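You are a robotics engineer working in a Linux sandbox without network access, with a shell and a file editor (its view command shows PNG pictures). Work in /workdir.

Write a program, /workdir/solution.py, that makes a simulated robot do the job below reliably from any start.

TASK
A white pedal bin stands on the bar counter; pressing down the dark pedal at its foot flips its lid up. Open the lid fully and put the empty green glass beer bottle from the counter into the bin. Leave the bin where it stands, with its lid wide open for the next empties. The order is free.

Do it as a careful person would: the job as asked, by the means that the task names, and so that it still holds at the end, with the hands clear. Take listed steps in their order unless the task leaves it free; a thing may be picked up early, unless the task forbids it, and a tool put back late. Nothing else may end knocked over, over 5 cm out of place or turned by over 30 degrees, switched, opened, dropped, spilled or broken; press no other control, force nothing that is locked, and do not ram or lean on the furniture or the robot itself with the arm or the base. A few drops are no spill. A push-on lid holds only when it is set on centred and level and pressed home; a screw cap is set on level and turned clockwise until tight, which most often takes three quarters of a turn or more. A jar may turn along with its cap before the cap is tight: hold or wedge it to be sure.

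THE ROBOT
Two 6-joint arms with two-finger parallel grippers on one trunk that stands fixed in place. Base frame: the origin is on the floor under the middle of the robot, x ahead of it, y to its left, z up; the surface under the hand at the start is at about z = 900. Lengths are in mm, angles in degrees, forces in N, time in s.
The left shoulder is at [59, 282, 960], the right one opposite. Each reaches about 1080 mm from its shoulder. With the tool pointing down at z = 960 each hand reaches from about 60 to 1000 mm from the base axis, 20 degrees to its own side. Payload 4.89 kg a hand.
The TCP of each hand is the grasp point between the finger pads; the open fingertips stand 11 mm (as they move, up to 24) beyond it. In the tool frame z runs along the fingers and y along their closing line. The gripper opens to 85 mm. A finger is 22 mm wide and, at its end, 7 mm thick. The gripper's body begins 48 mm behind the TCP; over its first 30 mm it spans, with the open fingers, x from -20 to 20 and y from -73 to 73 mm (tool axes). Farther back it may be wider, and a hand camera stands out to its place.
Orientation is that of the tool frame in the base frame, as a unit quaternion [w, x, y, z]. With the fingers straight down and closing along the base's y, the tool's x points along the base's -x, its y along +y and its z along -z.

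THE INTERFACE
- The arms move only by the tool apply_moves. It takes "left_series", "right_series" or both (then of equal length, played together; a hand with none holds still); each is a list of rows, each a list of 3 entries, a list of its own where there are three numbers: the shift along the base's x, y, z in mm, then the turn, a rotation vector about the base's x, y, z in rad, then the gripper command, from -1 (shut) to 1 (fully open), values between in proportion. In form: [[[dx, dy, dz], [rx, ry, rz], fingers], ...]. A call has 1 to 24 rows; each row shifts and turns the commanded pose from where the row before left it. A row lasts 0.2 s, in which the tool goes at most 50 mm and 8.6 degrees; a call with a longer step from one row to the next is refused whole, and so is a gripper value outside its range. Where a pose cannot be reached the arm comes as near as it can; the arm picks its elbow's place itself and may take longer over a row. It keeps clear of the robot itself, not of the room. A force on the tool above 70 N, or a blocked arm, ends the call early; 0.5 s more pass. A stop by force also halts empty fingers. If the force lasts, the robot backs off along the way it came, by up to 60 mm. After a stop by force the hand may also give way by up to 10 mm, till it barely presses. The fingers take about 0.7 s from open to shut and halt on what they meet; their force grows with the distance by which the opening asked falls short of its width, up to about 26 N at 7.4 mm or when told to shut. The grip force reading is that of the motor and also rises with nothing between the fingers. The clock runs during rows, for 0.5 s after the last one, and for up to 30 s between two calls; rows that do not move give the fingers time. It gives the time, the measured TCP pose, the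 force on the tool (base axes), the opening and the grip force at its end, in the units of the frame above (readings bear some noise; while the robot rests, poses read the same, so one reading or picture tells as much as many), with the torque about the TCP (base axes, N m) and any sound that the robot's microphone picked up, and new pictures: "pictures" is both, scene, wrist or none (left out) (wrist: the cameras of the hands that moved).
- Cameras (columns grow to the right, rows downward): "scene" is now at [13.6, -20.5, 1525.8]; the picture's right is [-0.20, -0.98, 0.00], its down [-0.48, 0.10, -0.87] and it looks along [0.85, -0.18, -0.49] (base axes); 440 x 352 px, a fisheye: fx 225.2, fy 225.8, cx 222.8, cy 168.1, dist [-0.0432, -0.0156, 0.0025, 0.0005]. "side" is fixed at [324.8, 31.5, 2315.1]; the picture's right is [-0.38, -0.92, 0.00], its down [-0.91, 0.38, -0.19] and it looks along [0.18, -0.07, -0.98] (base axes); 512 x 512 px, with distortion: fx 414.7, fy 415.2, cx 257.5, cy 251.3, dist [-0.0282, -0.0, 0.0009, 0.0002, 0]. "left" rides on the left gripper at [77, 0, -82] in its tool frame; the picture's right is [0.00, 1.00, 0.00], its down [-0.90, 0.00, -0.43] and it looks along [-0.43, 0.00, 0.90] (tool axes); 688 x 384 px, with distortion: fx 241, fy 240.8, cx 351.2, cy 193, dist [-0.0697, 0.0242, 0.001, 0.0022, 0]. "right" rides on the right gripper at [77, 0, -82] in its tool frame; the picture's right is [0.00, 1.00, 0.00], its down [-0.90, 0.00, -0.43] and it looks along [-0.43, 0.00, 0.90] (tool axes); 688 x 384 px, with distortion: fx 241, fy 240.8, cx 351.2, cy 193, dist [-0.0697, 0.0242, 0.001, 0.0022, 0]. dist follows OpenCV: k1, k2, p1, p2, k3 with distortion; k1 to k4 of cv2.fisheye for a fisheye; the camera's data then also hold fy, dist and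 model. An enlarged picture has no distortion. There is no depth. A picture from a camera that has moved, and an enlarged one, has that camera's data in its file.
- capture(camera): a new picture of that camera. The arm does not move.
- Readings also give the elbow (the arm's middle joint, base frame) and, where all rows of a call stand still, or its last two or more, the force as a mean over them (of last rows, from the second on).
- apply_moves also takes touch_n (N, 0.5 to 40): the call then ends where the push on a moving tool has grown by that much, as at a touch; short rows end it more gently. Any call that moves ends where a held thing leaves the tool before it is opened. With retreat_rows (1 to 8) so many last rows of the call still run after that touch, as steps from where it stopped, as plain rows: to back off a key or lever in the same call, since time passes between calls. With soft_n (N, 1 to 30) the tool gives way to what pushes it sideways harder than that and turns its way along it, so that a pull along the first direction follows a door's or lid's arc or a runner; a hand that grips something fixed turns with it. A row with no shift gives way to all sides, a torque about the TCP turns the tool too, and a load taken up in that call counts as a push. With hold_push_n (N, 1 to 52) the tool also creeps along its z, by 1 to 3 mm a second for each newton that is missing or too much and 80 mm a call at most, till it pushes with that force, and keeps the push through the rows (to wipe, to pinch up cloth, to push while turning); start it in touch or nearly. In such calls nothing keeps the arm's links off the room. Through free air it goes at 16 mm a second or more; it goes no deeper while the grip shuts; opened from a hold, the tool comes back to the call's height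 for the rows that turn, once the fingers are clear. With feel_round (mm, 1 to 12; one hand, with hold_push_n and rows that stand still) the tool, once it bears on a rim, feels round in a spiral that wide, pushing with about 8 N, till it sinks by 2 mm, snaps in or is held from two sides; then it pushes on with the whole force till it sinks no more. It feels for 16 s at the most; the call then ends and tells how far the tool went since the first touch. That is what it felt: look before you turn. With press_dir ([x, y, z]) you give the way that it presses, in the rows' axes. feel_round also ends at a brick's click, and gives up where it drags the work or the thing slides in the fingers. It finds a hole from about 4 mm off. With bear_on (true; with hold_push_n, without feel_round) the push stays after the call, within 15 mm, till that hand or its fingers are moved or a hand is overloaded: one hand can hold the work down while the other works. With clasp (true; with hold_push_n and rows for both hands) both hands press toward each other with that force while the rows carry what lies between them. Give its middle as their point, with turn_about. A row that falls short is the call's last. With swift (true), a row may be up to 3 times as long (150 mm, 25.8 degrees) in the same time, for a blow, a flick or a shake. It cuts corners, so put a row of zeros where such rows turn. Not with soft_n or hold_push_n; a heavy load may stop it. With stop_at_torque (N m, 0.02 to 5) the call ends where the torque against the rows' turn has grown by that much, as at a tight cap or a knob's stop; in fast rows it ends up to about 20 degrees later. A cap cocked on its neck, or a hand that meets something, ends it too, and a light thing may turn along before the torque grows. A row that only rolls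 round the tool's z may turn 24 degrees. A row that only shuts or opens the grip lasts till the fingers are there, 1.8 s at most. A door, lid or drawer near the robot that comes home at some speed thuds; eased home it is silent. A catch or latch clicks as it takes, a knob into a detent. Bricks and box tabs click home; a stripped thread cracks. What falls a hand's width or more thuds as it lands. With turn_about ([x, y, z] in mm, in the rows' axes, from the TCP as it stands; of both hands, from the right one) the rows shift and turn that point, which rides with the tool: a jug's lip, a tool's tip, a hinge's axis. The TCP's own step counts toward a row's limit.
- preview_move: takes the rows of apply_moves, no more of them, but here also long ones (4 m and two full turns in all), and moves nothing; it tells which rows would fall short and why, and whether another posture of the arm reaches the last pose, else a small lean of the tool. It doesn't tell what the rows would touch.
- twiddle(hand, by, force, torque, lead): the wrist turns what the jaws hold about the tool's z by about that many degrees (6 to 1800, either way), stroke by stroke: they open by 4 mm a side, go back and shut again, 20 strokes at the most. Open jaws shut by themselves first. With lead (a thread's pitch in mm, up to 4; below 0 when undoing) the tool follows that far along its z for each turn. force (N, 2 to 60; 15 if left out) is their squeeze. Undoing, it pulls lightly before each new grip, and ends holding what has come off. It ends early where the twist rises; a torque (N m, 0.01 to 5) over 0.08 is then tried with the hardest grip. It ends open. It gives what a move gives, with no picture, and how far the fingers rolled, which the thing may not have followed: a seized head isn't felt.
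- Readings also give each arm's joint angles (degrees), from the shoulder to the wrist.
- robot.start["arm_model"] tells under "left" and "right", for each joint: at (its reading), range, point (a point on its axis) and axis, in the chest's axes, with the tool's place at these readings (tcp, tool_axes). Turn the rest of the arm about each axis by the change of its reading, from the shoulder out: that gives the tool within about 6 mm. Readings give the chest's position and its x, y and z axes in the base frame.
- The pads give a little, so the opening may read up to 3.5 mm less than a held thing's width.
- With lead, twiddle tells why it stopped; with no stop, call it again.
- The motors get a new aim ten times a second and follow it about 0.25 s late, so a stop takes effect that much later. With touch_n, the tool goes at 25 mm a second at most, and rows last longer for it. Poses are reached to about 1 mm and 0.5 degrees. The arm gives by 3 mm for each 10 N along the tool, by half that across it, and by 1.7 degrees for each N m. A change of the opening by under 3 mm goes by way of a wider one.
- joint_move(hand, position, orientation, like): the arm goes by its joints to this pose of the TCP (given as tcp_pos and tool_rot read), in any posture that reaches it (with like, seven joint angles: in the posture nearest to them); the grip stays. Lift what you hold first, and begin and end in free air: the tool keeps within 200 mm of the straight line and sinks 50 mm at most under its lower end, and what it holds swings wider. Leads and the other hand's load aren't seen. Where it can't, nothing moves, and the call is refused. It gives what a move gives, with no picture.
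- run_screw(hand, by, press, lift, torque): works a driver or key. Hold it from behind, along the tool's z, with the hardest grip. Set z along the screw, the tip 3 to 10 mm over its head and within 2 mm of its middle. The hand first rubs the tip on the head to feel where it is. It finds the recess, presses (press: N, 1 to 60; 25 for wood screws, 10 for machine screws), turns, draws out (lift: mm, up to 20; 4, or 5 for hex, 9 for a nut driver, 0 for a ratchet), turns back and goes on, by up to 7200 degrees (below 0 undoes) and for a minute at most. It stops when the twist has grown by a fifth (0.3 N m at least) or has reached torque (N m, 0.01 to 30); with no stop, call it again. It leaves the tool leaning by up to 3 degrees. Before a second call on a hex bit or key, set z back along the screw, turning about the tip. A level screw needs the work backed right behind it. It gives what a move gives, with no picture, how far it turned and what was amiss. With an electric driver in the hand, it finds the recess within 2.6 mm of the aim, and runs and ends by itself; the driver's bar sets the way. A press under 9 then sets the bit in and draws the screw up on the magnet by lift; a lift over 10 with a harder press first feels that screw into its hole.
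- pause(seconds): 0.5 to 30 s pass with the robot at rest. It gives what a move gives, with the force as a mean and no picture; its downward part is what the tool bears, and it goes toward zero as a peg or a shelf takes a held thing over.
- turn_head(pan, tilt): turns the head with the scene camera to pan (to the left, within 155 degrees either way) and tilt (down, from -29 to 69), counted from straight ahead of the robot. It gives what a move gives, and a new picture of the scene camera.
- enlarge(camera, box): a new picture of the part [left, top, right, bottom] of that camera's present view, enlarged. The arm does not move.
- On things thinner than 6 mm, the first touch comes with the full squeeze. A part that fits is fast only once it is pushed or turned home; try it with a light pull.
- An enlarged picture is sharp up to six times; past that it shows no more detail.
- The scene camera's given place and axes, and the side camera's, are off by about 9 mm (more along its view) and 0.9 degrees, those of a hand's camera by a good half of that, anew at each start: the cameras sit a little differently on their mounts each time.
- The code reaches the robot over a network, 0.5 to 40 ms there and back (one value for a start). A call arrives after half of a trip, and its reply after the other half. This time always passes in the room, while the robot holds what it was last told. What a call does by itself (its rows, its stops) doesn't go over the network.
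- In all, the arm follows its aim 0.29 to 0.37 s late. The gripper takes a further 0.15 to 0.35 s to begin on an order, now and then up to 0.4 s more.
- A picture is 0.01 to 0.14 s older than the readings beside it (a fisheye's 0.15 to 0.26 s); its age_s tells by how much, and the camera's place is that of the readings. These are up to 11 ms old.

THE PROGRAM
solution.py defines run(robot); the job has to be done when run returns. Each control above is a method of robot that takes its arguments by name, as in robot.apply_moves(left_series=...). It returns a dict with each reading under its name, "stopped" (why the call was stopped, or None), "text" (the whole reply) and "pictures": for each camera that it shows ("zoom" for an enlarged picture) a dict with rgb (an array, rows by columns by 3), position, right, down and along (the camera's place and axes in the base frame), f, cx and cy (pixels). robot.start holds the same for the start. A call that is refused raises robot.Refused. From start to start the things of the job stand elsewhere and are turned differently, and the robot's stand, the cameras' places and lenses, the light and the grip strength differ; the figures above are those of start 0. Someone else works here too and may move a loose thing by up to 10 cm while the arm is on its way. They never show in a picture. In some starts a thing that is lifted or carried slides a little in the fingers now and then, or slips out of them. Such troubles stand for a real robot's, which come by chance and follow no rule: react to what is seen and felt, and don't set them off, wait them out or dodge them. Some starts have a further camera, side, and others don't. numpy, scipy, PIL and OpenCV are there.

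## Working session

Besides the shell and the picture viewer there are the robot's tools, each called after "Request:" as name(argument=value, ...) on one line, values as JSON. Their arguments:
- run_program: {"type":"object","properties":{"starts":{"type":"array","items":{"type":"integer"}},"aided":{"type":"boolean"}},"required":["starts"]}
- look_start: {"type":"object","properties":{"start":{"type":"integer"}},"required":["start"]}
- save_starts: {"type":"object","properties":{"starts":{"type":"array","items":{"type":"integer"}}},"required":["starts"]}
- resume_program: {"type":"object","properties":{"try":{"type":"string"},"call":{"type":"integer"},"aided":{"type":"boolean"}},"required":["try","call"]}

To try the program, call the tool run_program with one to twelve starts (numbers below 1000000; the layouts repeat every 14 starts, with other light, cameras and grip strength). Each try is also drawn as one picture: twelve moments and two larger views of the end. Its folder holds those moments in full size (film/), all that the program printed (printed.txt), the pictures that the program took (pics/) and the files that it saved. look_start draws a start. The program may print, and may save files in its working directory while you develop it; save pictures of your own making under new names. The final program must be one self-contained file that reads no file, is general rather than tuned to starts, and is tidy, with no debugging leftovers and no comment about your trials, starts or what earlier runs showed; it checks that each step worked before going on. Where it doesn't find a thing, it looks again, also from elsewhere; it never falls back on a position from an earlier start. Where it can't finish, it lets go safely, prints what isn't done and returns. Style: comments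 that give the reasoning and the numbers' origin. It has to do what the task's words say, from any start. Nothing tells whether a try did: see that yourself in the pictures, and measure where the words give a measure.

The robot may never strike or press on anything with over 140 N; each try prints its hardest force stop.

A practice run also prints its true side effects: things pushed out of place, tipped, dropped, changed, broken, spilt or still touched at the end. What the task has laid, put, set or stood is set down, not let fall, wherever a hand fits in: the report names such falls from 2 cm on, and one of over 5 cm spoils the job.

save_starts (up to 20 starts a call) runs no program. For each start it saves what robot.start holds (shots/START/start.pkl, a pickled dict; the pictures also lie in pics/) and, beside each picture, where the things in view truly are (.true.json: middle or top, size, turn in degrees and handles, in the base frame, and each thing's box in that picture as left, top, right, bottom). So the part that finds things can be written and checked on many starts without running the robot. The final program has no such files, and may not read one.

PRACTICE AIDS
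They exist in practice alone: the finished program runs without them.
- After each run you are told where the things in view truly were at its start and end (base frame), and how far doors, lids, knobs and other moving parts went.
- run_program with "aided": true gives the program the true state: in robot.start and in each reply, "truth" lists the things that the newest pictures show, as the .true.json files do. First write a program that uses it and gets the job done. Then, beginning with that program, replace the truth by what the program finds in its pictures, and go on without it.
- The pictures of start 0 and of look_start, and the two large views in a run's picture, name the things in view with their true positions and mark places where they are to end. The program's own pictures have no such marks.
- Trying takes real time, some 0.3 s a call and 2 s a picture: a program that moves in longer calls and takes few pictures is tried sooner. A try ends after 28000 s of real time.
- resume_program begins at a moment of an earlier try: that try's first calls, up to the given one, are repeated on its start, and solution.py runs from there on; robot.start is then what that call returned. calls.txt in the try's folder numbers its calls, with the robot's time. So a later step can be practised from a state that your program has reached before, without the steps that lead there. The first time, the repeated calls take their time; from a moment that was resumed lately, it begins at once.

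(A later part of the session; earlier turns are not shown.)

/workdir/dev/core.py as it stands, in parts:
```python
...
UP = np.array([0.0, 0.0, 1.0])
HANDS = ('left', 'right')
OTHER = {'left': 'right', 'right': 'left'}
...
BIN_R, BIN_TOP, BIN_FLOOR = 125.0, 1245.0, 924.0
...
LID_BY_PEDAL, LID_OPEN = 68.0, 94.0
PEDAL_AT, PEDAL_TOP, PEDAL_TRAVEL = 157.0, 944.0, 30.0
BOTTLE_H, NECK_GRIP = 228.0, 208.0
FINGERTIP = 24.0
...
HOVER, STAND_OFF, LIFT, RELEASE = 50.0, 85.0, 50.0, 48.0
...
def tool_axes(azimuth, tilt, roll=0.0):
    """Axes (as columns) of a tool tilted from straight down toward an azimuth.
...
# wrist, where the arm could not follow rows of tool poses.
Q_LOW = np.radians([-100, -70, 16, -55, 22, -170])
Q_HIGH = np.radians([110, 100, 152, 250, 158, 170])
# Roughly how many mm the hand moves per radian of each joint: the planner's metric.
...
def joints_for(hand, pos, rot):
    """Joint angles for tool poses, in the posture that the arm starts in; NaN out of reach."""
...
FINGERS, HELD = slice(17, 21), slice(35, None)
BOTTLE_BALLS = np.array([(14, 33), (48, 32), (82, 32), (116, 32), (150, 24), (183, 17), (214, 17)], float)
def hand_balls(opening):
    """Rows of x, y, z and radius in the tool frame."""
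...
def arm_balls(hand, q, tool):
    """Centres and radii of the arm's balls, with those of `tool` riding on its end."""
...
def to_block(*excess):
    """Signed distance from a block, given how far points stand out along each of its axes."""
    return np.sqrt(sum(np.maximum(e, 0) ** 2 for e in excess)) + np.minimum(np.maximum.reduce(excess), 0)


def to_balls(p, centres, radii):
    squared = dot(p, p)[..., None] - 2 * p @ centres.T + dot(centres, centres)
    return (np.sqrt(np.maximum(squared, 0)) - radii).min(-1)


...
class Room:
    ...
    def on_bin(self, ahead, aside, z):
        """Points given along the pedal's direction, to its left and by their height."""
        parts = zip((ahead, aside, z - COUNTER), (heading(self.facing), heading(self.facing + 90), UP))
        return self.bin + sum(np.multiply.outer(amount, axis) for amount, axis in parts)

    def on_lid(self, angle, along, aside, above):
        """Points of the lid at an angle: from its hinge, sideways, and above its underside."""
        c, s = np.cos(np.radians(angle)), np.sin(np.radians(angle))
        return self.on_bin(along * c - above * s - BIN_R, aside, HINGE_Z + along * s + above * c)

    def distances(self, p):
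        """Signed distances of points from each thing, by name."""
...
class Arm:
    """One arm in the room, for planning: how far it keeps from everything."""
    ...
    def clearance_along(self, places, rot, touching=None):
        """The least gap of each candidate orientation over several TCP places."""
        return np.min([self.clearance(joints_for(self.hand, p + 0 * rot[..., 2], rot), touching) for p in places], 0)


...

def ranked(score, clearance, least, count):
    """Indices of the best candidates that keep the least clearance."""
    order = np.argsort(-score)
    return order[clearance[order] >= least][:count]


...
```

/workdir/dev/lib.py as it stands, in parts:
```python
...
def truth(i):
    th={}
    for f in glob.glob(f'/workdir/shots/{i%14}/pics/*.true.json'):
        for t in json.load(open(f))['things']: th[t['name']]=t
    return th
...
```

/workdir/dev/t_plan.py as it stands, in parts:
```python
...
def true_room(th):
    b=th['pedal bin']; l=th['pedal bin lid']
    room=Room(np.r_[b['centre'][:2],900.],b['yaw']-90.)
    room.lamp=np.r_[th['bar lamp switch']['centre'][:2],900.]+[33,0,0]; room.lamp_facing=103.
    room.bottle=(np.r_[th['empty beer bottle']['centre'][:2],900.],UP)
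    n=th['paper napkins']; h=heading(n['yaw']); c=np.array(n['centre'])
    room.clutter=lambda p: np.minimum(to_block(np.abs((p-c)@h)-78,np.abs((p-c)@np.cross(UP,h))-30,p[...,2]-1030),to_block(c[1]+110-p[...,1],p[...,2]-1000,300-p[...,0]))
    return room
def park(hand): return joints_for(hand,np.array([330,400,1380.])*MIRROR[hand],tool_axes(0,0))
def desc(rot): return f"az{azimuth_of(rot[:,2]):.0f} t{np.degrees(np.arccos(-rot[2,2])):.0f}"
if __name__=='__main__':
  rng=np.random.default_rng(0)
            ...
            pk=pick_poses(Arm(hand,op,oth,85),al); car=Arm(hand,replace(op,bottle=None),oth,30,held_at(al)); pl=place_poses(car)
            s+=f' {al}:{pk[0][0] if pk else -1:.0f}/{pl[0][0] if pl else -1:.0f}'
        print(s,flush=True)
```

```bash
cd /workdir/dev; python3 - <<'E'
p='parts/40_plan.py'; s=open(p).read()
s=s[:s.index('def ranked(')]+'''def best_choices(judge, low, high, rng):
    """Good and mutually different parameter sets within bounds, best first, as (score, parameters).

    `judge` scores many sets at once. The best of a random draw are bred in ever narrower rounds."""
    low, span = np.array(low, float), np.subtract(high, low)
    x = rng.random((4000, len(low)))
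    score = judge(*(low + x * span).T)
    for spread in (0.08, 0.05, 0.03, 0.015, 0):
        kept = []
        for k in np.argsort(-score)[:600]:
            if len(kept) < 10 and (not kept or np.abs(x[kept] - x[k]).max(1).min() > 0.2):
                kept.append(k)
        x, score = x[kept], score[kept]
        if spread:
            young = np.clip(np.repeat(x, 70, 0) + rng.normal(0, spread, (70 * len(x), len(low))), 0, 1)
            x, score = np.vstack([x, young]), np.r_[score, judge(*(low + young * span).T)]
    return [(s, low + row * span) for s, row in zip(score, x)]


def pedal_poses(arm, rng):
    """Ways to press the pedal with shut fingers, as (score, TCP at the first touch, axes)."""
    pressed = replace(arm, room=replace(arm.room, lid=(0, 35, LID_BY_PEDAL), pedal_top=PEDAL_TOP - PEDAL_TRAVEL))

    def pose(azimuth, tilt, roll, ahead, aside):
        rot = tool_axes(azimuth, tilt, roll)
        return arm.room.on_bin(ahead, aside, PEDAL_TOP + 7) - FINGERTIP * rot[..., 2], rot

    def judge(*choice):
        tcp, rot = pose(*choice)
        gap = np.minimum(arm.clearance_along([tcp, tcp + HOVER * UP], rot, ['pedal']),
                         pressed.clearance_along([tcp - PEDAL_TRAVEL * UP], rot, ['pedal', 'counter']))
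        # Given room enough, a steep hand on the pedal's middle is best.
        return np.minimum(gap, 25) - 0.08 * (choice[1] - 20) - 0.1 * np.abs(choice[4]) - 0.3 * (choice[3] - 154)

    found = best_choices(judge, (-180, 10, -180, 154, -30), (180, 60, 180, 164, 30), rng)
    return [(score, *pose(*choice)) for score, choice in found if score > 0]


def lid_poses(arm, rng):
    """Ways to ease the lid over with a fingertip on its underside, as (score, spot on the lid, axes)."""
    def pose(azimuth, tilt, roll, radius, around):
        spot = BIN_R + radius * np.cos(np.radians(around)), radius * np.sin(np.radians(around))
        return spot, tool_axes(azimuth, tilt, roll)

    def judge(*choice):
        (along, aside), rot = pose(*choice)
        gaps = [replace(arm, room=replace(arm.room, lid=(angle,))).clearance_along(
            [arm.room.on_lid(angle, along, aside, above) - FINGERTIP * rot[..., 2]], rot, touching)
            for angle, above, touching in ((LID_BY_PEDAL, -LID_OFF, []), (LID_BY_PEDAL, -10, ['lid']),
                                           (81, -10, ['lid']), (LID_OPEN + 3, -10, ['lid']))]
        # Far from the hinge the push is lightest and tells the lid's angle best.
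        return np.minimum(np.min(gaps, 0), 25) - 0.03 * np.maximum(200 - along, 0) - 0.03 * np.abs(aside)

    found = best_choices(judge, (-180, 20, -180, 0, -120), (180, 110, 180, 108, 120), rng)
    return [(score, *pose(*choice)) for score, choice in found if score > 0]


def held_at(slant):
    """Base and axis of the bottle in the frame of a tool that grips its neck at this slant."""
    axis = tool_axes(0, slant)[2]
    return -NECK_GRIP * axis, axis


def pick_poses(arm, slant):
    """Ways to take the standing bottle by the neck at a slant, as (score, TCP, axes)."""
    rot, tcp = tool_axes(np.arange(0, 360, 6), slant), arm.room.bottle[0] + NECK_GRIP * UP
    around = replace(arm, room=replace(arm.room, bottle=None))
    holding = replace(around, opening=30, held=held_at(slant))
    score = np.minimum.reduce([arm.clearance_along([tcp - STAND_OFF * rot[..., 2]], rot),
                               around.clearance_along([tcp, tcp - 40 * rot[..., 2]], rot),
                               holding.clearance_along([tcp + LIFT * UP], rot, ['counter', 'pedal', 'clutter'])])
    return [(score[k], tcp, rot[k]) for k in np.argsort(-score) if score[k] > 6]


def place_poses(arm, rng):
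    """Ways to stand the held bottle on the bin's floor and lift the hand off it, as (score, TCP, axes)."""
    base, axis = arm.held
    opened = replace(arm, opening=RELEASE)

    def pose(azimuth, ahead, aside):
        rot = tool_axes(azimuth, np.degrees(np.arctan2(-axis[0], -axis[2])))
        return arm.room.on_bin(ahead, aside, BIN_FLOOR) - rot @ base, rot

    def judge(azimuth, ahead, aside):
        tcp, rot = pose(azimuth, ahead, aside)
        gap = opened.clearance_along([tcp + h * UP for h in (0, 20, 40)], rot, ['counter'])
        # The pedal's lever lies on the floor, 25 mm wide, from the wall to 55 mm before the middle.
        return np.minimum(gap, to_block(55 - ahead, np.abs(aside) - 13) - 25)

    found = best_choices(judge, (-180, -70, -70), (180, 70, 70), rng)
    return [(score, *pose(*choice)) for score, choice in found if score > 5]


'''
open(p,'w').write(s)
p='parts/10_const.py'; s=open(p).read()
import re
s=re.sub(r"LID_SPOTS = .*\n","LID_OFF = 45.0\n",s); open(p,'w').write(s)
p='parts/20_arm.py'; s=open(p).read()
s=s.replace("[-100, -70, 16, -55, 22, -170]","[-100, -70, 14, -55, 18, -171]").replace("[110, 100, 152, 250, 158, 170]","[110, 100, 152, 250, 160, 171]"); open(p,'w').write(s)
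E
cat parts/[1-4]0_*.py > core.py
cat > t_plan2.py <<'E'
from t_plan import *
def why(arm,tcp,rot,touching=()):
    q=joints_for(arm.hand,tcp,rot); tool=hand_balls(arm.opening)
    if arm.held is not None: tool=np.vstack([tool,np.c_[arm.held[0]+BOTTLE_BALLS[:,:1]*arm.held[1],BOTTLE_BALLS[:,1]]])
    p,r=arm_balls(arm.hand,q,tool); f=arm.room.distances(p); f['other']=to_balls(p,*arm.other)-15
    for n in touching: f[n][FINGERS]=f[n][HELD]=999
    o=sorted([((v-r).min(),n,(v-r).argmin()) for n,v in f.items()])[:3]
    return ' '.join(f'{n}[{k}]{g:.0f}' for g,n,k in o)+f' q{np.degrees(q).round().astype(int).tolist()}'
if __name__=='__main__':
  rng=np.random.default_rng(0)
  for i in map(int,sys.argv[1:]):
    room=true_room(truth(i)); print('layout',i,room.bin[:2],round(room.facing))
    for hand in HANDS:
        t=time.time()
        oth=arm_balls(OTHER[hand],park(OTHER[hand]),hand_balls(85))
        A=Arm(hand,room,oth,0); pp=pedal_poses(A,rng)
        if pp:
            sc,tcp,rot=pp[0]; print(f'  {hand}: pedal {sc:.0f} {desc(rot)}',why(A,tcp-30*UP,rot,['pedal','counter']))
            B=Arm(OTHER[hand],room,arm_balls(hand,joints_for(hand,tcp-30*UP,rot),hand_balls(0)),0); lp=lid_poses(B,rng)
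            if lp:
                sc,spot,rot=lp[0]; B.room=replace(room,lid=(68,)); print(f'     lid {sc:.0f} {np.round(spot)} {desc(rot)}',why(B,room.on_lid(68,*spot,-10)-24*rot[:,2],rot,['lid']))
        op=replace(room,lid=(94,)); s=f'  {hand} ({time.time()-t:.1f}s)'; best=None
        for al in (-40,-35,-30,-22,-12,0,12,22,30,35):
            pk=pick_poses(Arm(hand,op,oth,85),al); car=Arm(hand,replace(op,bottle=None),oth,30,held_at(al)); pl=place_poses(car,rng)
            s+=f' {al}:{pk[0][0] if pk else -1:.0f}/{pl[0][0] if pl else -1:.0f}'
            if pl and (best is None or pl[0][0]>best[0]): best=(pl[0][0],al,why(car,*pl[0][1:],['counter']),desc(pl[0][2]))
        print(s,'\n      ',best,flush=True)
E
(python3 t_plan2.py 0 1 8 > o1.txt & python3 t_plan2.py 5 11 > o2.txt; wait); cat o1.txt o2.txt
```

```text
layout 0 [728. -83.] 6
  left: pedal 19 az-97 t48 pedal[22]7 bin[17]26 counter[25]27 q[8, 66, 30, 97, 42, -114]
     lid 15 [169. -99.] az89 t68 lid[22]19 lamp[24]83 bin[18]148 q[-14, 26, 32, 30, 26, 155]
  left (0.7s) -40:53/22 -35:53/26 -30:52/21 -22:52/12 -12:52/-1 0:51/-1 12:52/-1 22:52/-1 30:52/16 35:53/22 
       (np.float64(26.333971838119524), -35, 'lid[14]27 bin[14]28 lamp[25]46 q[21, 50, 28, 86, 56, 104]', 'az-99 t35')
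  right: pedal 9 az94 t60 pedal[21]15 bin[27]16 counter[25]16 q[-3, 58, 49, 95, 31, -154]
     lid 18 [172.  97.] az-98 t65 lid[22]22 clutter[0]135 bin[18]152 q[3, 31, 26, 47, 25, 20]
  right (0.8s) -40:53/20 -35:53/27 -30:52/29 -22:52/24 -12:52/16 0:51/6 12:52/10 22:52/16 30:52/22 35:53/23 
       (np.float64(29.068918742133874), -30, 'bin[31]29 lamp[9]30 lid[14]30 q[10, 43, 32, 58, 65, 54]', 'az132 t30')
layout 1 [ 802. -164.] -268
  left: pedal 23 az-105 t30 pedal[22]8 bin[27]25 clutter[23]25 q[12, 51, 49, 98, 60, -76]
     lid 24 [186.  10.] az-43 t82 lid[22]25 lamp[11]63 bin[11]83 q[24, 33, 51, 153, 156, -109]
  left (0.8s) -40:53/6 -35:53/-1 -30:52/-1 -22:52/-1 -12:52/-1 0:51/-1 12:52/-1 22:52/-1 30:52/-1 35:53/-1 
       (np.float64(6.4790146592174835), -40, 'bin[31]6 lamp[29]37 lid[25]50 q[28, 55, 27, 118, 71, 156]', 'az-58 t40')
  right: pedal 0 az10 t60 bin[27]7 clutter[29]9 counter[14]10 q[25, 43, 97, 200, 103, 72]
     lid 23 [181.  55.] az-46 t92 lid[22]28 lamp[23]99 bin[14]110 q[29, 39, 49, 180, 74, -77]
  right (0.8s) -40:53/-1 -35:53/-1 -30:52/-1 -22:52/-1 -12:52/-1 0:51/-1 12:52/-1 22:52/-1 30:52/-1 35:53/-1 
       None
layout 8 [772. -85.] -186
  left: pedal 21 az-53 t39 pedal[21]1 bin[18]25 bottle[24]26 q[23, 26, 107, 169, 72, -119]
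     lid 25 [207.  -0.] az-2 t72 lid[22]27 lamp[11]105 head[4]136 q[21, 23, 55, 149, 112, 151]
  left (1.0s) -40:53/20 -35:53/28 -30:52/33 -22:45/33 -12:38/-1 0:36/-1 12:48/-1 22:52/11 30:52/26 35:53/24 
       (np.float64(33.14595072209136), -22, 'bin[25]33 lamp[25]54 lid[25]65 q[24, 49, 29, 96, 78, 149]', 'az-57 t22')
  right: pedal 19 az-66 t57 pedal[22]3 bin[17]25 bottle[10]25 q[40, 42, 74, 92, 144, -72]
     lid 25 [193.  -3.] az-30 t92 lid[22]36 bin[14]69 other[14]101 q[23, 35, 55, 181, 83, 14]
  right (1.0s) -40:53/9 -35:53/12 -30:52/13 -22:45/10 -12:38/15 0:36/14 12:48/14 22:52/10 30:52/7 35:53/6 
       (np.float64(15.206850320066522), -12, 'lamp[13]15 bin[27]26 lid[34]69 q[11, 44, 30, 69, 79, 66]', 'az125 t12')
layout 5 [701. -82.] 3
  left: pedal 19 az-102 t47 pedal[22]5 bin[17]25 wall[25]27 q[10, 65, 31, 93, 43, -117]
     lid 16 [ 147. -106.] az96 t76 lid[21]21 lamp[19]62 bin[17]127 q[-16, 28, 32, 4, 25, -22]
  left (0.8s) -40:53/18 -35:53/20 -30:52/25 -22:52/16 -12:52/6 0:49/-1 12:52/-1 22:52/11 30:52/19 35:53/23 
       (np.float64(24.840715131914614), -30, 'lamp[25]25 lid[14]25 bin[31]25 q[21, 46, 30, 72, 60, 81]', 'az-119 t30')
  right: pedal 12 az99 t59 pedal[22]8 counter[27]20 lamp[9]20 q[-3, 57, 48, 87, 32, 59]
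     lid 18 [184.  91.] az-99 t66 lid[21]22 clutter[0]138 counter[0]155 q[3, 30, 25, 43, 25, -11]
  right (0.8s) -40:53/10 -35:53/15 -30:52/20 -22:52/23 -12:52/20 0:51/5 12:52/10 22:52/20 30:52/22 35:53/18 
       (np.float64(22.517899306864507), -22, 'lamp[12]23 bin[27]23 lid[8]36 q[13, 43, 30, 57, 75, 40]', 'az150 t22')
layout 11 [ 545. -106.] -256
  left: pedal 24 az-76 t31 pedal[21]11 bin[18]25 counter[21]53 q[14, 9, 122, 146, 63, -60]
     lid 25 [194.   1.] az-58 t70 lid[21]29 head[4]85 bin[25]127 q[40, 22, 37, 38, 158, 126]
  left (1.3s) -40:-1/22 -35:-1/32 -30:-1/36 -22:-1/33 -12:-1/30 0:-1/28 12:-1/29 22:-1/32 30:-1/28 35:-1/26 
       (np.float64(35.68311844037197), -30, 'bin[31]36 lid[25]68 lamp[29]81 q[29, 26, 63, 86, 60, 84]', 'az-124 t30')
  right: pedal 21 az-47 t56 pedal[22]0 bin[11]26 counter[27]27 q[53, 36, 86, 107, 145, -80]
     lid 25 [208.  -0.] az-78 t95 lid[22]41 bin[14]63 head[4]127 q[20, 20, 77, 196, 32, -93]
  right (1.1s) -40:38/17 -35:33/20 -30:31/19 -22:28/10 -12:17/-1 0:-1/-1 12:26/-1 22:36/-1 30:49/7 35:53/13 
       (np.float64(19.577145360986684), -35, 'bin[31]20 lid[11]20 lamp[25]64 q[29, 14, 80, 87, 124, -78]', 'az-71 t35')
```

```bash
cd /workdir; ls; ls dev dev/parts runs; cat dev/parts/10_const.py dev/parts/20_arm.py
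```

```text
dev
pics
runs
shots
solution.py
start0
dev:
core.py
exp1.py
exp2.py
geo1.py
job0.py
jobbase.py
lib.py
m.png
o1.txt
o2.txt
parts
scene_a.png
scene_b.png
side.png
summ.py
t_plan.py
t_plan2.py
v.py

dev/parts:
10_const.py
20_arm.py
30_room.py
40_plan.py

runs:
002_start13
003_start7
004_start7
005_start7
006_start7
007_start7
from dataclasses import dataclass, replace

import cv2
import numpy as np
from scipy.ndimage import map_coordinates
from scipy.optimize import minimize
from scipy.spatial.transform import Rotation, Slerp

UP = np.array([0.0, 0.0, 1.0])
HANDS = ('left', 'right')
OTHER = {'left': 'right', 'right': 'left'}

COUNTER = 900.0
BIN_R, BIN_TOP, BIN_FLOOR = 125.0, 1245.0, 924.0
HINGE_Z, LID_R = 1249.0, 128.0
LID_BY_PEDAL, LID_OPEN = 68.0, 94.0
PEDAL_AT, PEDAL_TOP, PEDAL_TRAVEL = 157.0, 944.0, 30.0
BOTTLE_H, NECK_GRIP = 228.0, 208.0
FINGERTIP = 24.0
LAMP_REACH = 153.0
HOVER, STAND_OFF, LIFT, RELEASE = 50.0, 85.0, 50.0, 48.0
LID_OFF = 45.0


class Stuck(Exception):
    """A step could not be done, or did not have its effect."""


def unit(v):
    return v / np.maximum(np.linalg.norm(v, axis=-1, keepdims=True), 1e-9)


def dot(a, b):
    return (a * b).sum(-1)


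def heading(degrees):
    """The level unit vector(s) at this azimuth."""
    a = np.radians(degrees)
    return np.stack([np.cos(a), np.sin(a), 0 * a], -1)


def azimuth_of(v):
    return np.degrees(np.arctan2(v[..., 1], v[..., 0]))


def grid(*axes):
    """All combinations of the given values, as flat arrays."""
    return [a.ravel() for a in np.meshgrid(*axes, indexing='ij')]


def tool_axes(azimuth, tilt, roll=0.0):
    """Axes (as columns) of a tool tilted from straight down toward an azimuth.

    At roll 0 the fingers close level and the camera is on the underside."""
    azimuth, tilt, roll = np.broadcast_arrays(azimuth, tilt, roll)
    level, tilt, roll = heading(azimuth), np.radians(tilt)[..., None], np.radians(roll)[..., None]
    z = np.sin(tilt) * level - np.cos(tilt) * UP
    x = -np.cos(tilt) * level - np.sin(tilt) * UP
    x = np.cos(roll) * x + np.sin(roll) * np.cross(z, x)
    return np.stack([x, np.cross(z, x), z], -1)


# ---------------------------------------------------------------- the arms

# Link lengths as in robot.start["arm_model"], whose third joint is a blank and
# is left out here. The right arm is the mirror image of the left one.
BASE = np.array([60.0, 420.0, 960.0])
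UPPER, FORE, SIDE, WRIST, TOOL = 425.0, 392.0, 138.0, 100.0, 242.0
MIRROR = {'left': np.array([1.0, 1.0, 1.0]), 'right': np.array([1.0, -1.0, 1.0])}
# Inside the joints' ranges, and away from the stretched elbow and the straight
# wrist, where the arm could not follow rows of tool poses.
Q_LOW = np.radians([-100, -70, 14, -55, 18, -171])
Q_HIGH = np.radians([110, 100, 152, 250, 160, 171])
# Roughly how many mm the hand moves per radian of each joint: the planner's metric.
LEVER = np.array([700.0, 700.0, 500.0, 350.0, 300.0, 110.0])


def links(hand, q):
    """TCP, tool axes, elbow, wrist, and the two wrist directions for joint angles q."""
    q1, q2, q3, q4, q5, q6 = np.moveaxis(np.asarray(q, float), -1, 0)[..., None]
    out = heading(-np.degrees(q1[..., 0]))
    inward = np.cross(out, UP)
    elbow = BASE + UPPER * (np.sin(q2) * out + np.cos(q2) * UP)
    wrist = elbow + FORE * (np.sin(q2 + q3) * out + np.cos(q2 + q3) * UP)
    pitch = q2 + q3 - q4
    link = np.cos(pitch) * out - np.sin(pitch) * UP
    z = np.cos(q5) * inward - np.sin(q5) * (np.sin(pitch) * out + np.cos(pitch) * UP)
    x = np.sin(q6) * np.cross(z, link) - np.cos(q6) * link
    tcp = wrist + SIDE * inward + WRIST * link + TOOL * z
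    tcp, x, z, elbow, wrist, inward, link = (v * MIRROR[hand] for v in (tcp, x, z, elbow, wrist, inward, link))
    return tcp, np.stack([x, np.cross(z, x), z], -1), elbow, wrist, inward, link


def joints_for(hand, pos, rot):
    """Joint angles for tool poses, in the posture that the arm starts in; NaN out of reach."""
    x, z = rot[..., 0] * MIRROR[hand], rot[..., 2] * MIRROR[hand]
    w = pos * MIRROR[hand] - TOOL * z - BASE
    with np.errstate(invalid='ignore', divide='ignore'):
        q1 = np.arctan2(-w[..., 1], w[..., 0]) - np.arcsin(SIDE / np.hypot(w[..., 0], w[..., 1]))
        out = heading(-np.degrees(q1))
        q5 = np.arccos(np.clip(dot(z, np.cross(out, UP)), -1, 1))
        pitch = np.arctan2(-dot(z, out), -z[..., 2])
        link = np.cos(pitch)[..., None] * out - np.sin(pitch)[..., None] * UP
        r, h = dot(w - WRIST * link, out), (w - WRIST * link)[..., 2]
        q3 = np.arccos((r * r + h * h - UPPER ** 2 - FORE ** 2) / (2 * UPPER * FORE))
        q2 = np.arctan2(r, h) - np.arctan2(FORE * np.sin(q3), UPPER + FORE * np.cos(q3))
        q4 = (q2 + q3 - pitch + np.pi / 2) % (2 * np.pi) - np.pi / 2
        q6 = np.arctan2(dot(x, np.cross(z, link)), -dot(x, link))
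    return np.stack([q1, q2, q3, q4, q5, q6], -1)


def in_range(q):
    return ((q >= Q_LOW) & (q <= Q_HIGH)).all(-1)


# For clearance an arm is a string of balls: first those of its links, then the
# hand's (fingers foremost), then those of a held bottle.
LINK_RADII = [56, 56, 64, 64, 64, 52, 46, 46, 45, 44, 44] + [43] * 6
TUBES = [0, 1, 6, 7, 8, 9, 10]
FINGERS, HELD = slice(17, 21), slice(35, None)
BOTTLE_BALLS = np.array([(14, 33), (48, 32), (82, 32), (116, 32), (150, 24), (183, 17), (214, 17)], float)


def hand_balls(opening):
    """Rows of x, y, z and radius in the tool frame."""
    half = opening / 2
    fingers = [(half + 2, 10, 12), (half + 5, -10, 13), (half + 14, -32, 16), (33 + half / 2, -58, 20)]
    camera_and_box = [(80, 0, -102, 25), (55, 0, -114, 18), (-45, 0, -102, 27)]
    body = [(0, 0, -70, 26)] + [(0, 0, z, 42) for z in range(-110, -261, -30)]
    return np.array([(0, s * y, z, r) for y, z, r in fingers for s in (-1, 1)] + camera_and_box + body, float)


def arm_balls(hand, q, tool):
    """Centres and radii of the arm's balls, with those of `tool` riding on its end."""
    tcp, rot, elbow, wrist, inward, link = links(hand, q)
    shoulder = BASE * MIRROR[hand]
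    centres = [shoulder + t * (elbow - shoulder) + SIDE * inward for t in (0.4, 0.7)]
    centres += [elbow + s * inward for s in (20, 85, 150)]
    centres += [elbow + t * (wrist - elbow) + 7 * inward for t in (0.2, 0.36, 0.5, 0.63, 0.76, 0.88)]
    centres += [wrist + s * inward for s in (-10, 35, 85)]
    centres += [wrist + SIDE * inward + s * link for s in (-18, 20, 60)]
    riding = tcp[..., None, :] + tool[:, :3] @ np.swapaxes(rot, -1, -2)
    return np.concatenate([np.stack(centres, -2), riding], -2), np.r_[LINK_RADII, tool[:, 3]]
```

```bash
cd /workdir; cat dev/parts/30_room.py dev/parts/40_plan.py
```

```text
# ---------------------------------------------------------------- the room

def to_rod(p, a, b):
    """Distance of points from the segment a-b."""
    p, d = p - a, np.subtract(b, a, dtype=float)
    p = p - np.clip(p @ d / max(d @ d, 1e-9), 0, 1)[..., None] * d
    return np.sqrt(np.einsum('...i,...i', p, p))


def to_block(*excess):
    """Signed distance from a block, given how far points stand out along each of its axes."""
    return np.sqrt(sum(np.maximum(e, 0) ** 2 for e in excess)) + np.minimum(np.maximum.reduce(excess), 0)


def to_balls(p, centres, radii):
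    squared = dot(p, p)[..., None] - 2 * p @ centres.T + dot(centres, centres)
    return (np.sqrt(np.maximum(squared, 0)) - radii).min(-1)


@dataclass
class Room:
    """What has been seen of the room so far."""
    bin: np.ndarray = None       # foot of the bin's axis
    facing: float = 0.0          # azimuth of the pedal
    lid: tuple = (0.0,)          # the lid's angle, or several that it may have
    pedal_top: float = PEDAL_TOP
    lamp: np.ndarray = None      # foot of the lamp's pole
    lamp_facing: float = 0.0     # azimuth of its shade
    bottle: tuple = None         # middle of its base, and its axis
    clutter: np.ndarray = None   # distances from all else that stands on the counter

    def on_bin(self, ahead, aside, z):
        """Points given along the pedal's direction, to its left and by their height."""
        parts = zip((ahead, aside, z - COUNTER), (heading(self.facing), heading(self.facing + 90), UP))
        return self.bin + sum(np.multiply.outer(amount, axis) for amount, axis in parts)

    def on_lid(self, angle, along, aside, above):
        """Points of the lid at an angle: from its hinge, sideways, and above its underside."""
        c, s = np.cos(np.radians(angle)), np.sin(np.radians(angle))
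        return self.on_bin(along * c - above * s - BIN_R, aside, HINGE_Z + along * s + above * c)

    def distances(self, p):
        """Signed distances of points from each thing, by name."""
        x, z = p[..., 0], p[..., 2]
        # The counter begins just before the robot's own plate; the mast and the head are the robot's.
        found = {'counter': to_block(z - COUNTER, 180 - x),
                 'head': np.minimum(to_rod(p, (-60, 0, 800), (-60, 0, 1500)) - 45,
                                    to_rod(p, (-40, 0, 1550), (-40, 0, 1550)) - 160)}
        if self.bin is None:
            # Before the first look, anything may stand on the counter up to the lid's top.
            return dict(found, unseen=to_block(z - 1290, 300 - x))
        u, v = (p - self.bin) @ heading(self.facing), (p - self.bin) @ heading(self.facing + 90)
        # Behind the bin, only a hand's width more than its lid and pedal need is taken as free.
        found['wall'] = self.bin[0] + 270 - x
        found['bin'] = np.minimum(to_block(np.abs(np.hypot(u, v) - 121.5) - 4.5, z - BIN_TOP),
                                  to_block(np.abs(u + 113) - 24, np.abs(v) - 32, np.abs(z - 1234) - 20))
        found['pedal'] = to_block(np.abs(u - 150) - 26, np.abs(v) - 46, z - self.pedal_top)
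        lid = []
        for angle in np.radians(self.lid):
            a = (u + BIN_R) * np.cos(angle) + (z - HINGE_Z) * np.sin(angle)
            b = (z - HINGE_Z) * np.cos(angle) - (u + BIN_R) * np.sin(angle)
            radial = np.hypot(a - BIN_R, v)
            lid += [to_block(radial - LID_R, np.abs(b - 6) - 8), to_block(radial - 75, np.abs(b - 16) - 3) - 14,
                    to_block(np.abs(a - 259) - 13, np.abs(v) - 40, np.abs(b - 2) - 5)]
        found['lid'] = np.minimum.reduce(lid)
        if self.lamp is not None:
            bend, shade = self.lamp + 295 * UP, self.lamp + LAMP_REACH * heading(self.lamp_facing)
            radial = np.hypot(x - shade[0], p[..., 1] - shade[1])
            cone = to_block((radial - 46 + 0.5 * (z - 1270)) * 0.9, np.abs(z - 1297) - 28)
            found['lamp'] = np.minimum.reduce([to_rod(p, self.lamp, bend) - 12, to_rod(p, bend, shade + 410 * UP) - 12,
                                               to_rod(p, self.lamp - 40 * UP, self.lamp - 40 * UP) - 75, cone])
        if self.bottle is not None:
            base, axis = self.bottle
            found['bottle'] = np.minimum(to_rod(p, base + 16 * axis, base + 125 * axis) - 32,
                                         to_rod(p, base + 125 * axis, base + 216 * axis) - 17)
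        if self.clutter is not None:
            found['clutter'] = self.clutter(p)
        return found


@dataclass
class Arm:
    """One arm in the room, for planning: how far it keeps from everything."""
    hand: str
    room: Room
    other: tuple                 # the balls of the other arm
    opening: float
    held: tuple = None           # base and axis of the bottle, in the tool frame

    def gaps(self, q, touching=None):
        """Clearance of each ball; fingers and bottle are let near the things named in `touching`."""
        tool = hand_balls(self.opening)
        if self.held is not None:
            base, axis = self.held
            tool = np.vstack([tool, np.c_[base + BOTTLE_BALLS[:, :1] * axis, BOTTLE_BALLS[:, 1]]])
        p, radii = arm_balls(self.hand, q, tool)
        found = self.room.distances(p)
        for name in set(touching or ()) & set(found):
            found[name][..., FINGERS] = found[name][..., HELD] = np.inf
        gaps = np.minimum(np.minimum.reduce(list(found.values())), to_balls(p, *self.other) - 15)
        own = np.linalg.norm(p[..., FINGERS.start:, None, :] - p[..., None, TUBES, :], axis=-1).min(-1) - 36
        gaps[..., FINGERS.start:] = np.minimum(gaps[..., FINGERS.start:], own)
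        return gaps - radii

    def strain(self, q):
        """How far a held bottle hangs off the vertical; 1 is the most allowed.

        The pads hold it well against rocking between them, but it soon swivels about their closing line."""
        if self.held is None:
            return np.zeros(np.shape(q)[:-1])
        up, axis = links(self.hand, q)[1][..., 2, :], self.held[1]
        swivel = np.arctan2(up @ np.cross([0, 1, 0], axis), up @ axis)
        return np.hypot(np.degrees(swivel) / 25, np.degrees(np.arcsin(up[..., 1])) / 45)

    def clearance(self, q, touching=None):
        """The least gap at each posture; far below zero where that is not allowed."""
        allowed = in_range(q)
        allowed[allowed] = self.strain(q[allowed]) <= 1
        least = np.full(allowed.shape, -99.0)
        if allowed.any():
            least[allowed] = self.gaps(q[allowed], touching).min(-1)
        return least

    def clearance_along(self, places, rot, touching=None):
        """The least gap of each candidate orientation over several TCP places."""
        return np.min([self.clearance(joints_for(self.hand, p + 0 * rot[..., 2], rot), touching) for p in places], 0)


# ---------------------------------------------------------------- finding a way

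def between(a, b):
    """Postures from a (left out) to b, about 15 mm apart."""
    steps = int(np.linalg.norm((b - a) * LEVER) / 15) + 1
    return a + np.linspace(0, 1, steps + 1)[1:, None] * (b - a)


def resample(path, spacing):
    s = np.r_[0, np.cumsum(np.linalg.norm(np.diff(path, axis=0) * LEVER, axis=1) + 1e-9)]
    at = np.linspace(0, s[-1], max(int(s[-1] / spacing), 5))
    return np.stack([np.interp(at, s, joint) for joint in path.T], -1)


def search(arm, a, b, margin, rng):
    """Some way from a to b that keeps the margin (two random trees grown together), or None."""
    if arm.clearance(between(a, b)).min() >= margin:
        return np.array([a, b])
    trees = [([a], [-1]), ([b], [-1])]

    def grow(tree, goal, most):
        nodes, parents = tree
        k = np.argmin((((np.array(nodes) - goal) * LEVER) ** 2).sum(1))
        line = between(nodes[k], goal)
        free = arm.clearance(line[:most]) >= margin
        count = len(free) if free.all() else np.argmin(free)
        for i in range((count - 1) % 4, count, 4):
            nodes.append(line[i])
            parents.append(k)
            k = len(nodes) - 1
        return count > 0, count == len(line)

    def branch(tree):
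        k, way = len(tree[0]) - 1, []
        while k >= 0:
            way.append(tree[0][k])
            k = tree[1][k]
        return way

    for i in range(1500):
        near, far = trees[i % 2], trees[1 - i % 2]
        # Free room is mostly overhead, so new goals are drawn from high nodes and a little above them.
        picks = np.array([near[0][k] for k in rng.integers(len(near[0]), size=rng.choice([1, 4]))])
        pos, rot = links(arm.hand, picks)[:2]
        k, scale = np.argmax(pos[:, 2]), rng.choice([0.3, 1.0, 2.0])
        turn = Rotation.from_rotvec(scale * rng.normal(0, 0.2, 3)).as_matrix()
        goal = joints_for(arm.hand, pos[k] + scale * (rng.normal(0, 60, 3) + 40 * UP), turn @ rot[k])
        if not in_range(goal):
            goal = np.clip(picks[k] + scale * rng.normal(0, 70, 6) / LEVER, Q_LOW, Q_HIGH)
        if grow(near, goal, 16)[0] and grow(far, near[0][-1], 60)[1]:
            return np.array(branch(trees[0])[::-1] + branch(trees[1]))
    return None


def shorten(arm, path, margin):
    """The path without the detours that straight joint moves can cut."""
    kept, i = [path[0]], 0
    while i < len(path) - 1:
        j = len(path) - 1
        while j > i + 1 and arm.clearance(between(path[i], path[j])).min() < margin:
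            j -= max(1, (j - i) // 4)
        kept.append(path[j])
        i = j
    return np.array(kept)


def relax(arm, path):
    """The path as a rubber band, pushed off whatever is nearer than 50 mm."""
    band = resample(path, 30) * LEVER
    probes = np.vstack([np.zeros(6), 0.5 * np.eye(6)])

    def energy(x):
        band[1:-1] = x.reshape(-1, 6)
        q = (band[1:-1, None] + probes) / LEVER
        push = (np.maximum(50 - arm.gaps(q), 0) ** 3).sum(-1) / 40 + 400 * arm.strain(q) ** 4
        stretch = np.diff(band, axis=0)
        slope = (push[:, 1:] - push[:, :1]) / 0.5 - 2 * np.diff(stretch, axis=0)
        return push[:, 0].sum() + (stretch ** 2).sum(), slope.ravel()

    bounds = np.tile(np.c_[Q_LOW * LEVER + 1, Q_HIGH * LEVER - 1], (len(band) - 2, 1))
    best = minimize(energy, band[1:-1].flatten(), jac=True, method='L-BFGS-B', bounds=bounds, options={'maxiter': 70})
    band[1:-1] = best.x.reshape(-1, 6)
    return band / LEVER


def route(arm, a, b, rng):
    """A smooth way between two postures that is as clear as can be found, or None."""
    a = np.clip(a, Q_LOW, Q_HIGH)
    ends = arm.clearance(np.array([a, b])).min()
    if ends < -20:
        return None
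    for margin in sorted({min(m, ends - 3) for m in (24, 12)}, reverse=True):
        path = search(arm, a, b, margin, rng)
        if path is not None:
            path = shorten(arm, path, margin)
            smooth = relax(arm, path)
            return smooth if arm.clearance(resample(smooth, 10)).min() >= margin - 3 else path
    return None


def best_choices(judge, low, high, rng):
    """Good and mutually different parameter sets within bounds, best first, as (score, parameters).

    `judge` scores many sets at once. The best of a random draw are bred in ever narrower rounds."""
    low, span = np.array(low, float), np.subtract(high, low)
    x = rng.random((4000, len(low)))
    score = judge(*(low + x * span).T)
    for spread in (0.08, 0.05, 0.03, 0.015, 0):
        kept = []
        for k in np.argsort(-score)[:600]:
            if len(kept) < 10 and (not kept or np.abs(x[kept] - x[k]).max(1).min() > 0.2):
                kept.append(k)
        x, score = x[kept], score[kept]
        if spread:
            young = np.clip(np.repeat(x, 70, 0) + rng.normal(0, spread, (70 * len(x), len(low))), 0, 1)
            x, score = np.vstack([x, young]), np.r_[score, judge(*(low + young * span).T)]
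    return [(s, low + row * span) for s, row in zip(score, x)]


def pedal_poses(arm, rng):
    """Ways to press the pedal with shut fingers, as (score, TCP at the first touch, axes)."""
    pressed = replace(arm, room=replace(arm.room, lid=(0, 35, LID_BY_PEDAL), pedal_top=PEDAL_TOP - PEDAL_TRAVEL))

    def pose(azimuth, tilt, roll, ahead, aside):
        rot = tool_axes(azimuth, tilt, roll)
        return arm.room.on_bin(ahead, aside, PEDAL_TOP + 7) - FINGERTIP * rot[..., 2], rot

    def judge(*choice):
        tcp, rot = pose(*choice)
        gap = np.minimum(arm.clearance_along([tcp, tcp + HOVER * UP], rot, ['pedal']),
                         pressed.clearance_along([tcp - PEDAL_TRAVEL * UP], rot, ['pedal', 'counter']))
        # Given room enough, a steep hand on the pedal's middle is best.
        return np.minimum(gap, 25) - 0.08 * (choice[1] - 20) - 0.1 * np.abs(choice[4]) - 0.3 * (choice[3] - 154)

    found = best_choices(judge, (-180, 10, -180, 154, -30), (180, 60, 180, 164, 30), rng)
    return [(score, *pose(*choice)) for score, choice in found if score > 0]


def lid_poses(arm, rng):
    """Ways to ease the lid over with a fingertip on its underside, as (score, spot on the lid, axes)."""
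    def pose(azimuth, tilt, roll, radius, around):
        spot = BIN_R + radius * np.cos(np.radians(around)), radius * np.sin(np.radians(around))
        return spot, tool_axes(azimuth, tilt, roll)

    def judge(*choice):
        (along, aside), rot = pose(*choice)
        gaps = [replace(arm, room=replace(arm.room, lid=(angle,))).clearance_along(
            [arm.room.on_lid(angle, along, aside, above) - FINGERTIP * rot[..., 2]], rot, touching)
            for angle, above, touching in ((LID_BY_PEDAL, -LID_OFF, []), (LID_BY_PEDAL, -10, ['lid']),
                                           (81, -10, ['lid']), (LID_OPEN + 3, -10, ['lid']))]
        # Far from the hinge the push is lightest and tells the lid's angle best.
        return np.minimum(np.min(gaps, 0), 25) - 0.03 * np.maximum(200 - along, 0) - 0.03 * np.abs(aside)

    found = best_choices(judge, (-180, 20, -180, 0, -120), (180, 110, 180, 108, 120), rng)
    return [(score, *pose(*choice)) for score, choice in found if score > 0]


def held_at(slant):
    """Base and axis of the bottle in the frame of a tool that grips its neck at this slant."""
    axis = tool_axes(0, slant)[2]
    return -NECK_GRIP * axis, axis


def pick_poses(arm, slant):
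    """Ways to take the standing bottle by the neck at a slant, as (score, TCP, axes)."""
    rot, tcp = tool_axes(np.arange(0, 360, 6), slant), arm.room.bottle[0] + NECK_GRIP * UP
    around = replace(arm, room=replace(arm.room, bottle=None))
    holding = replace(around, opening=30, held=held_at(slant))
    score = np.minimum.reduce([arm.clearance_along([tcp - STAND_OFF * rot[..., 2]], rot),
                               around.clearance_along([tcp, tcp - 40 * rot[..., 2]], rot),
                               holding.clearance_along([tcp + LIFT * UP], rot, ['counter', 'pedal', 'clutter'])])
    return [(score[k], tcp, rot[k]) for k in np.argsort(-score) if score[k] > 6]


def place_poses(arm, rng):
    """Ways to stand the held bottle on the bin's floor and lift the hand off it, as (score, TCP, axes)."""
    base, axis = arm.held
    opened = replace(arm, opening=RELEASE)

    def pose(azimuth, ahead, aside):
        rot = tool_axes(azimuth, np.degrees(np.arctan2(-axis[0], -axis[2])))
        return arm.room.on_bin(ahead, aside, BIN_FLOOR) - rot @ base, rot

    def judge(azimuth, ahead, aside):
        tcp, rot = pose(azimuth, ahead, aside)
        gap = opened.clearance_along([tcp + h * UP for h in (0, 20, 40)], rot, ['counter'])
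        # The pedal's lever lies on the floor, 25 mm wide, from the wall to 55 mm before the middle.
        return np.minimum(gap, to_block(55 - ahead, np.abs(aside) - 13) - 25)

    found = best_choices(judge, (-180, -70, -70), (180, 70, 70), rng)
    return [(score, *pose(*choice)) for score, choice in found if score > 5]
```

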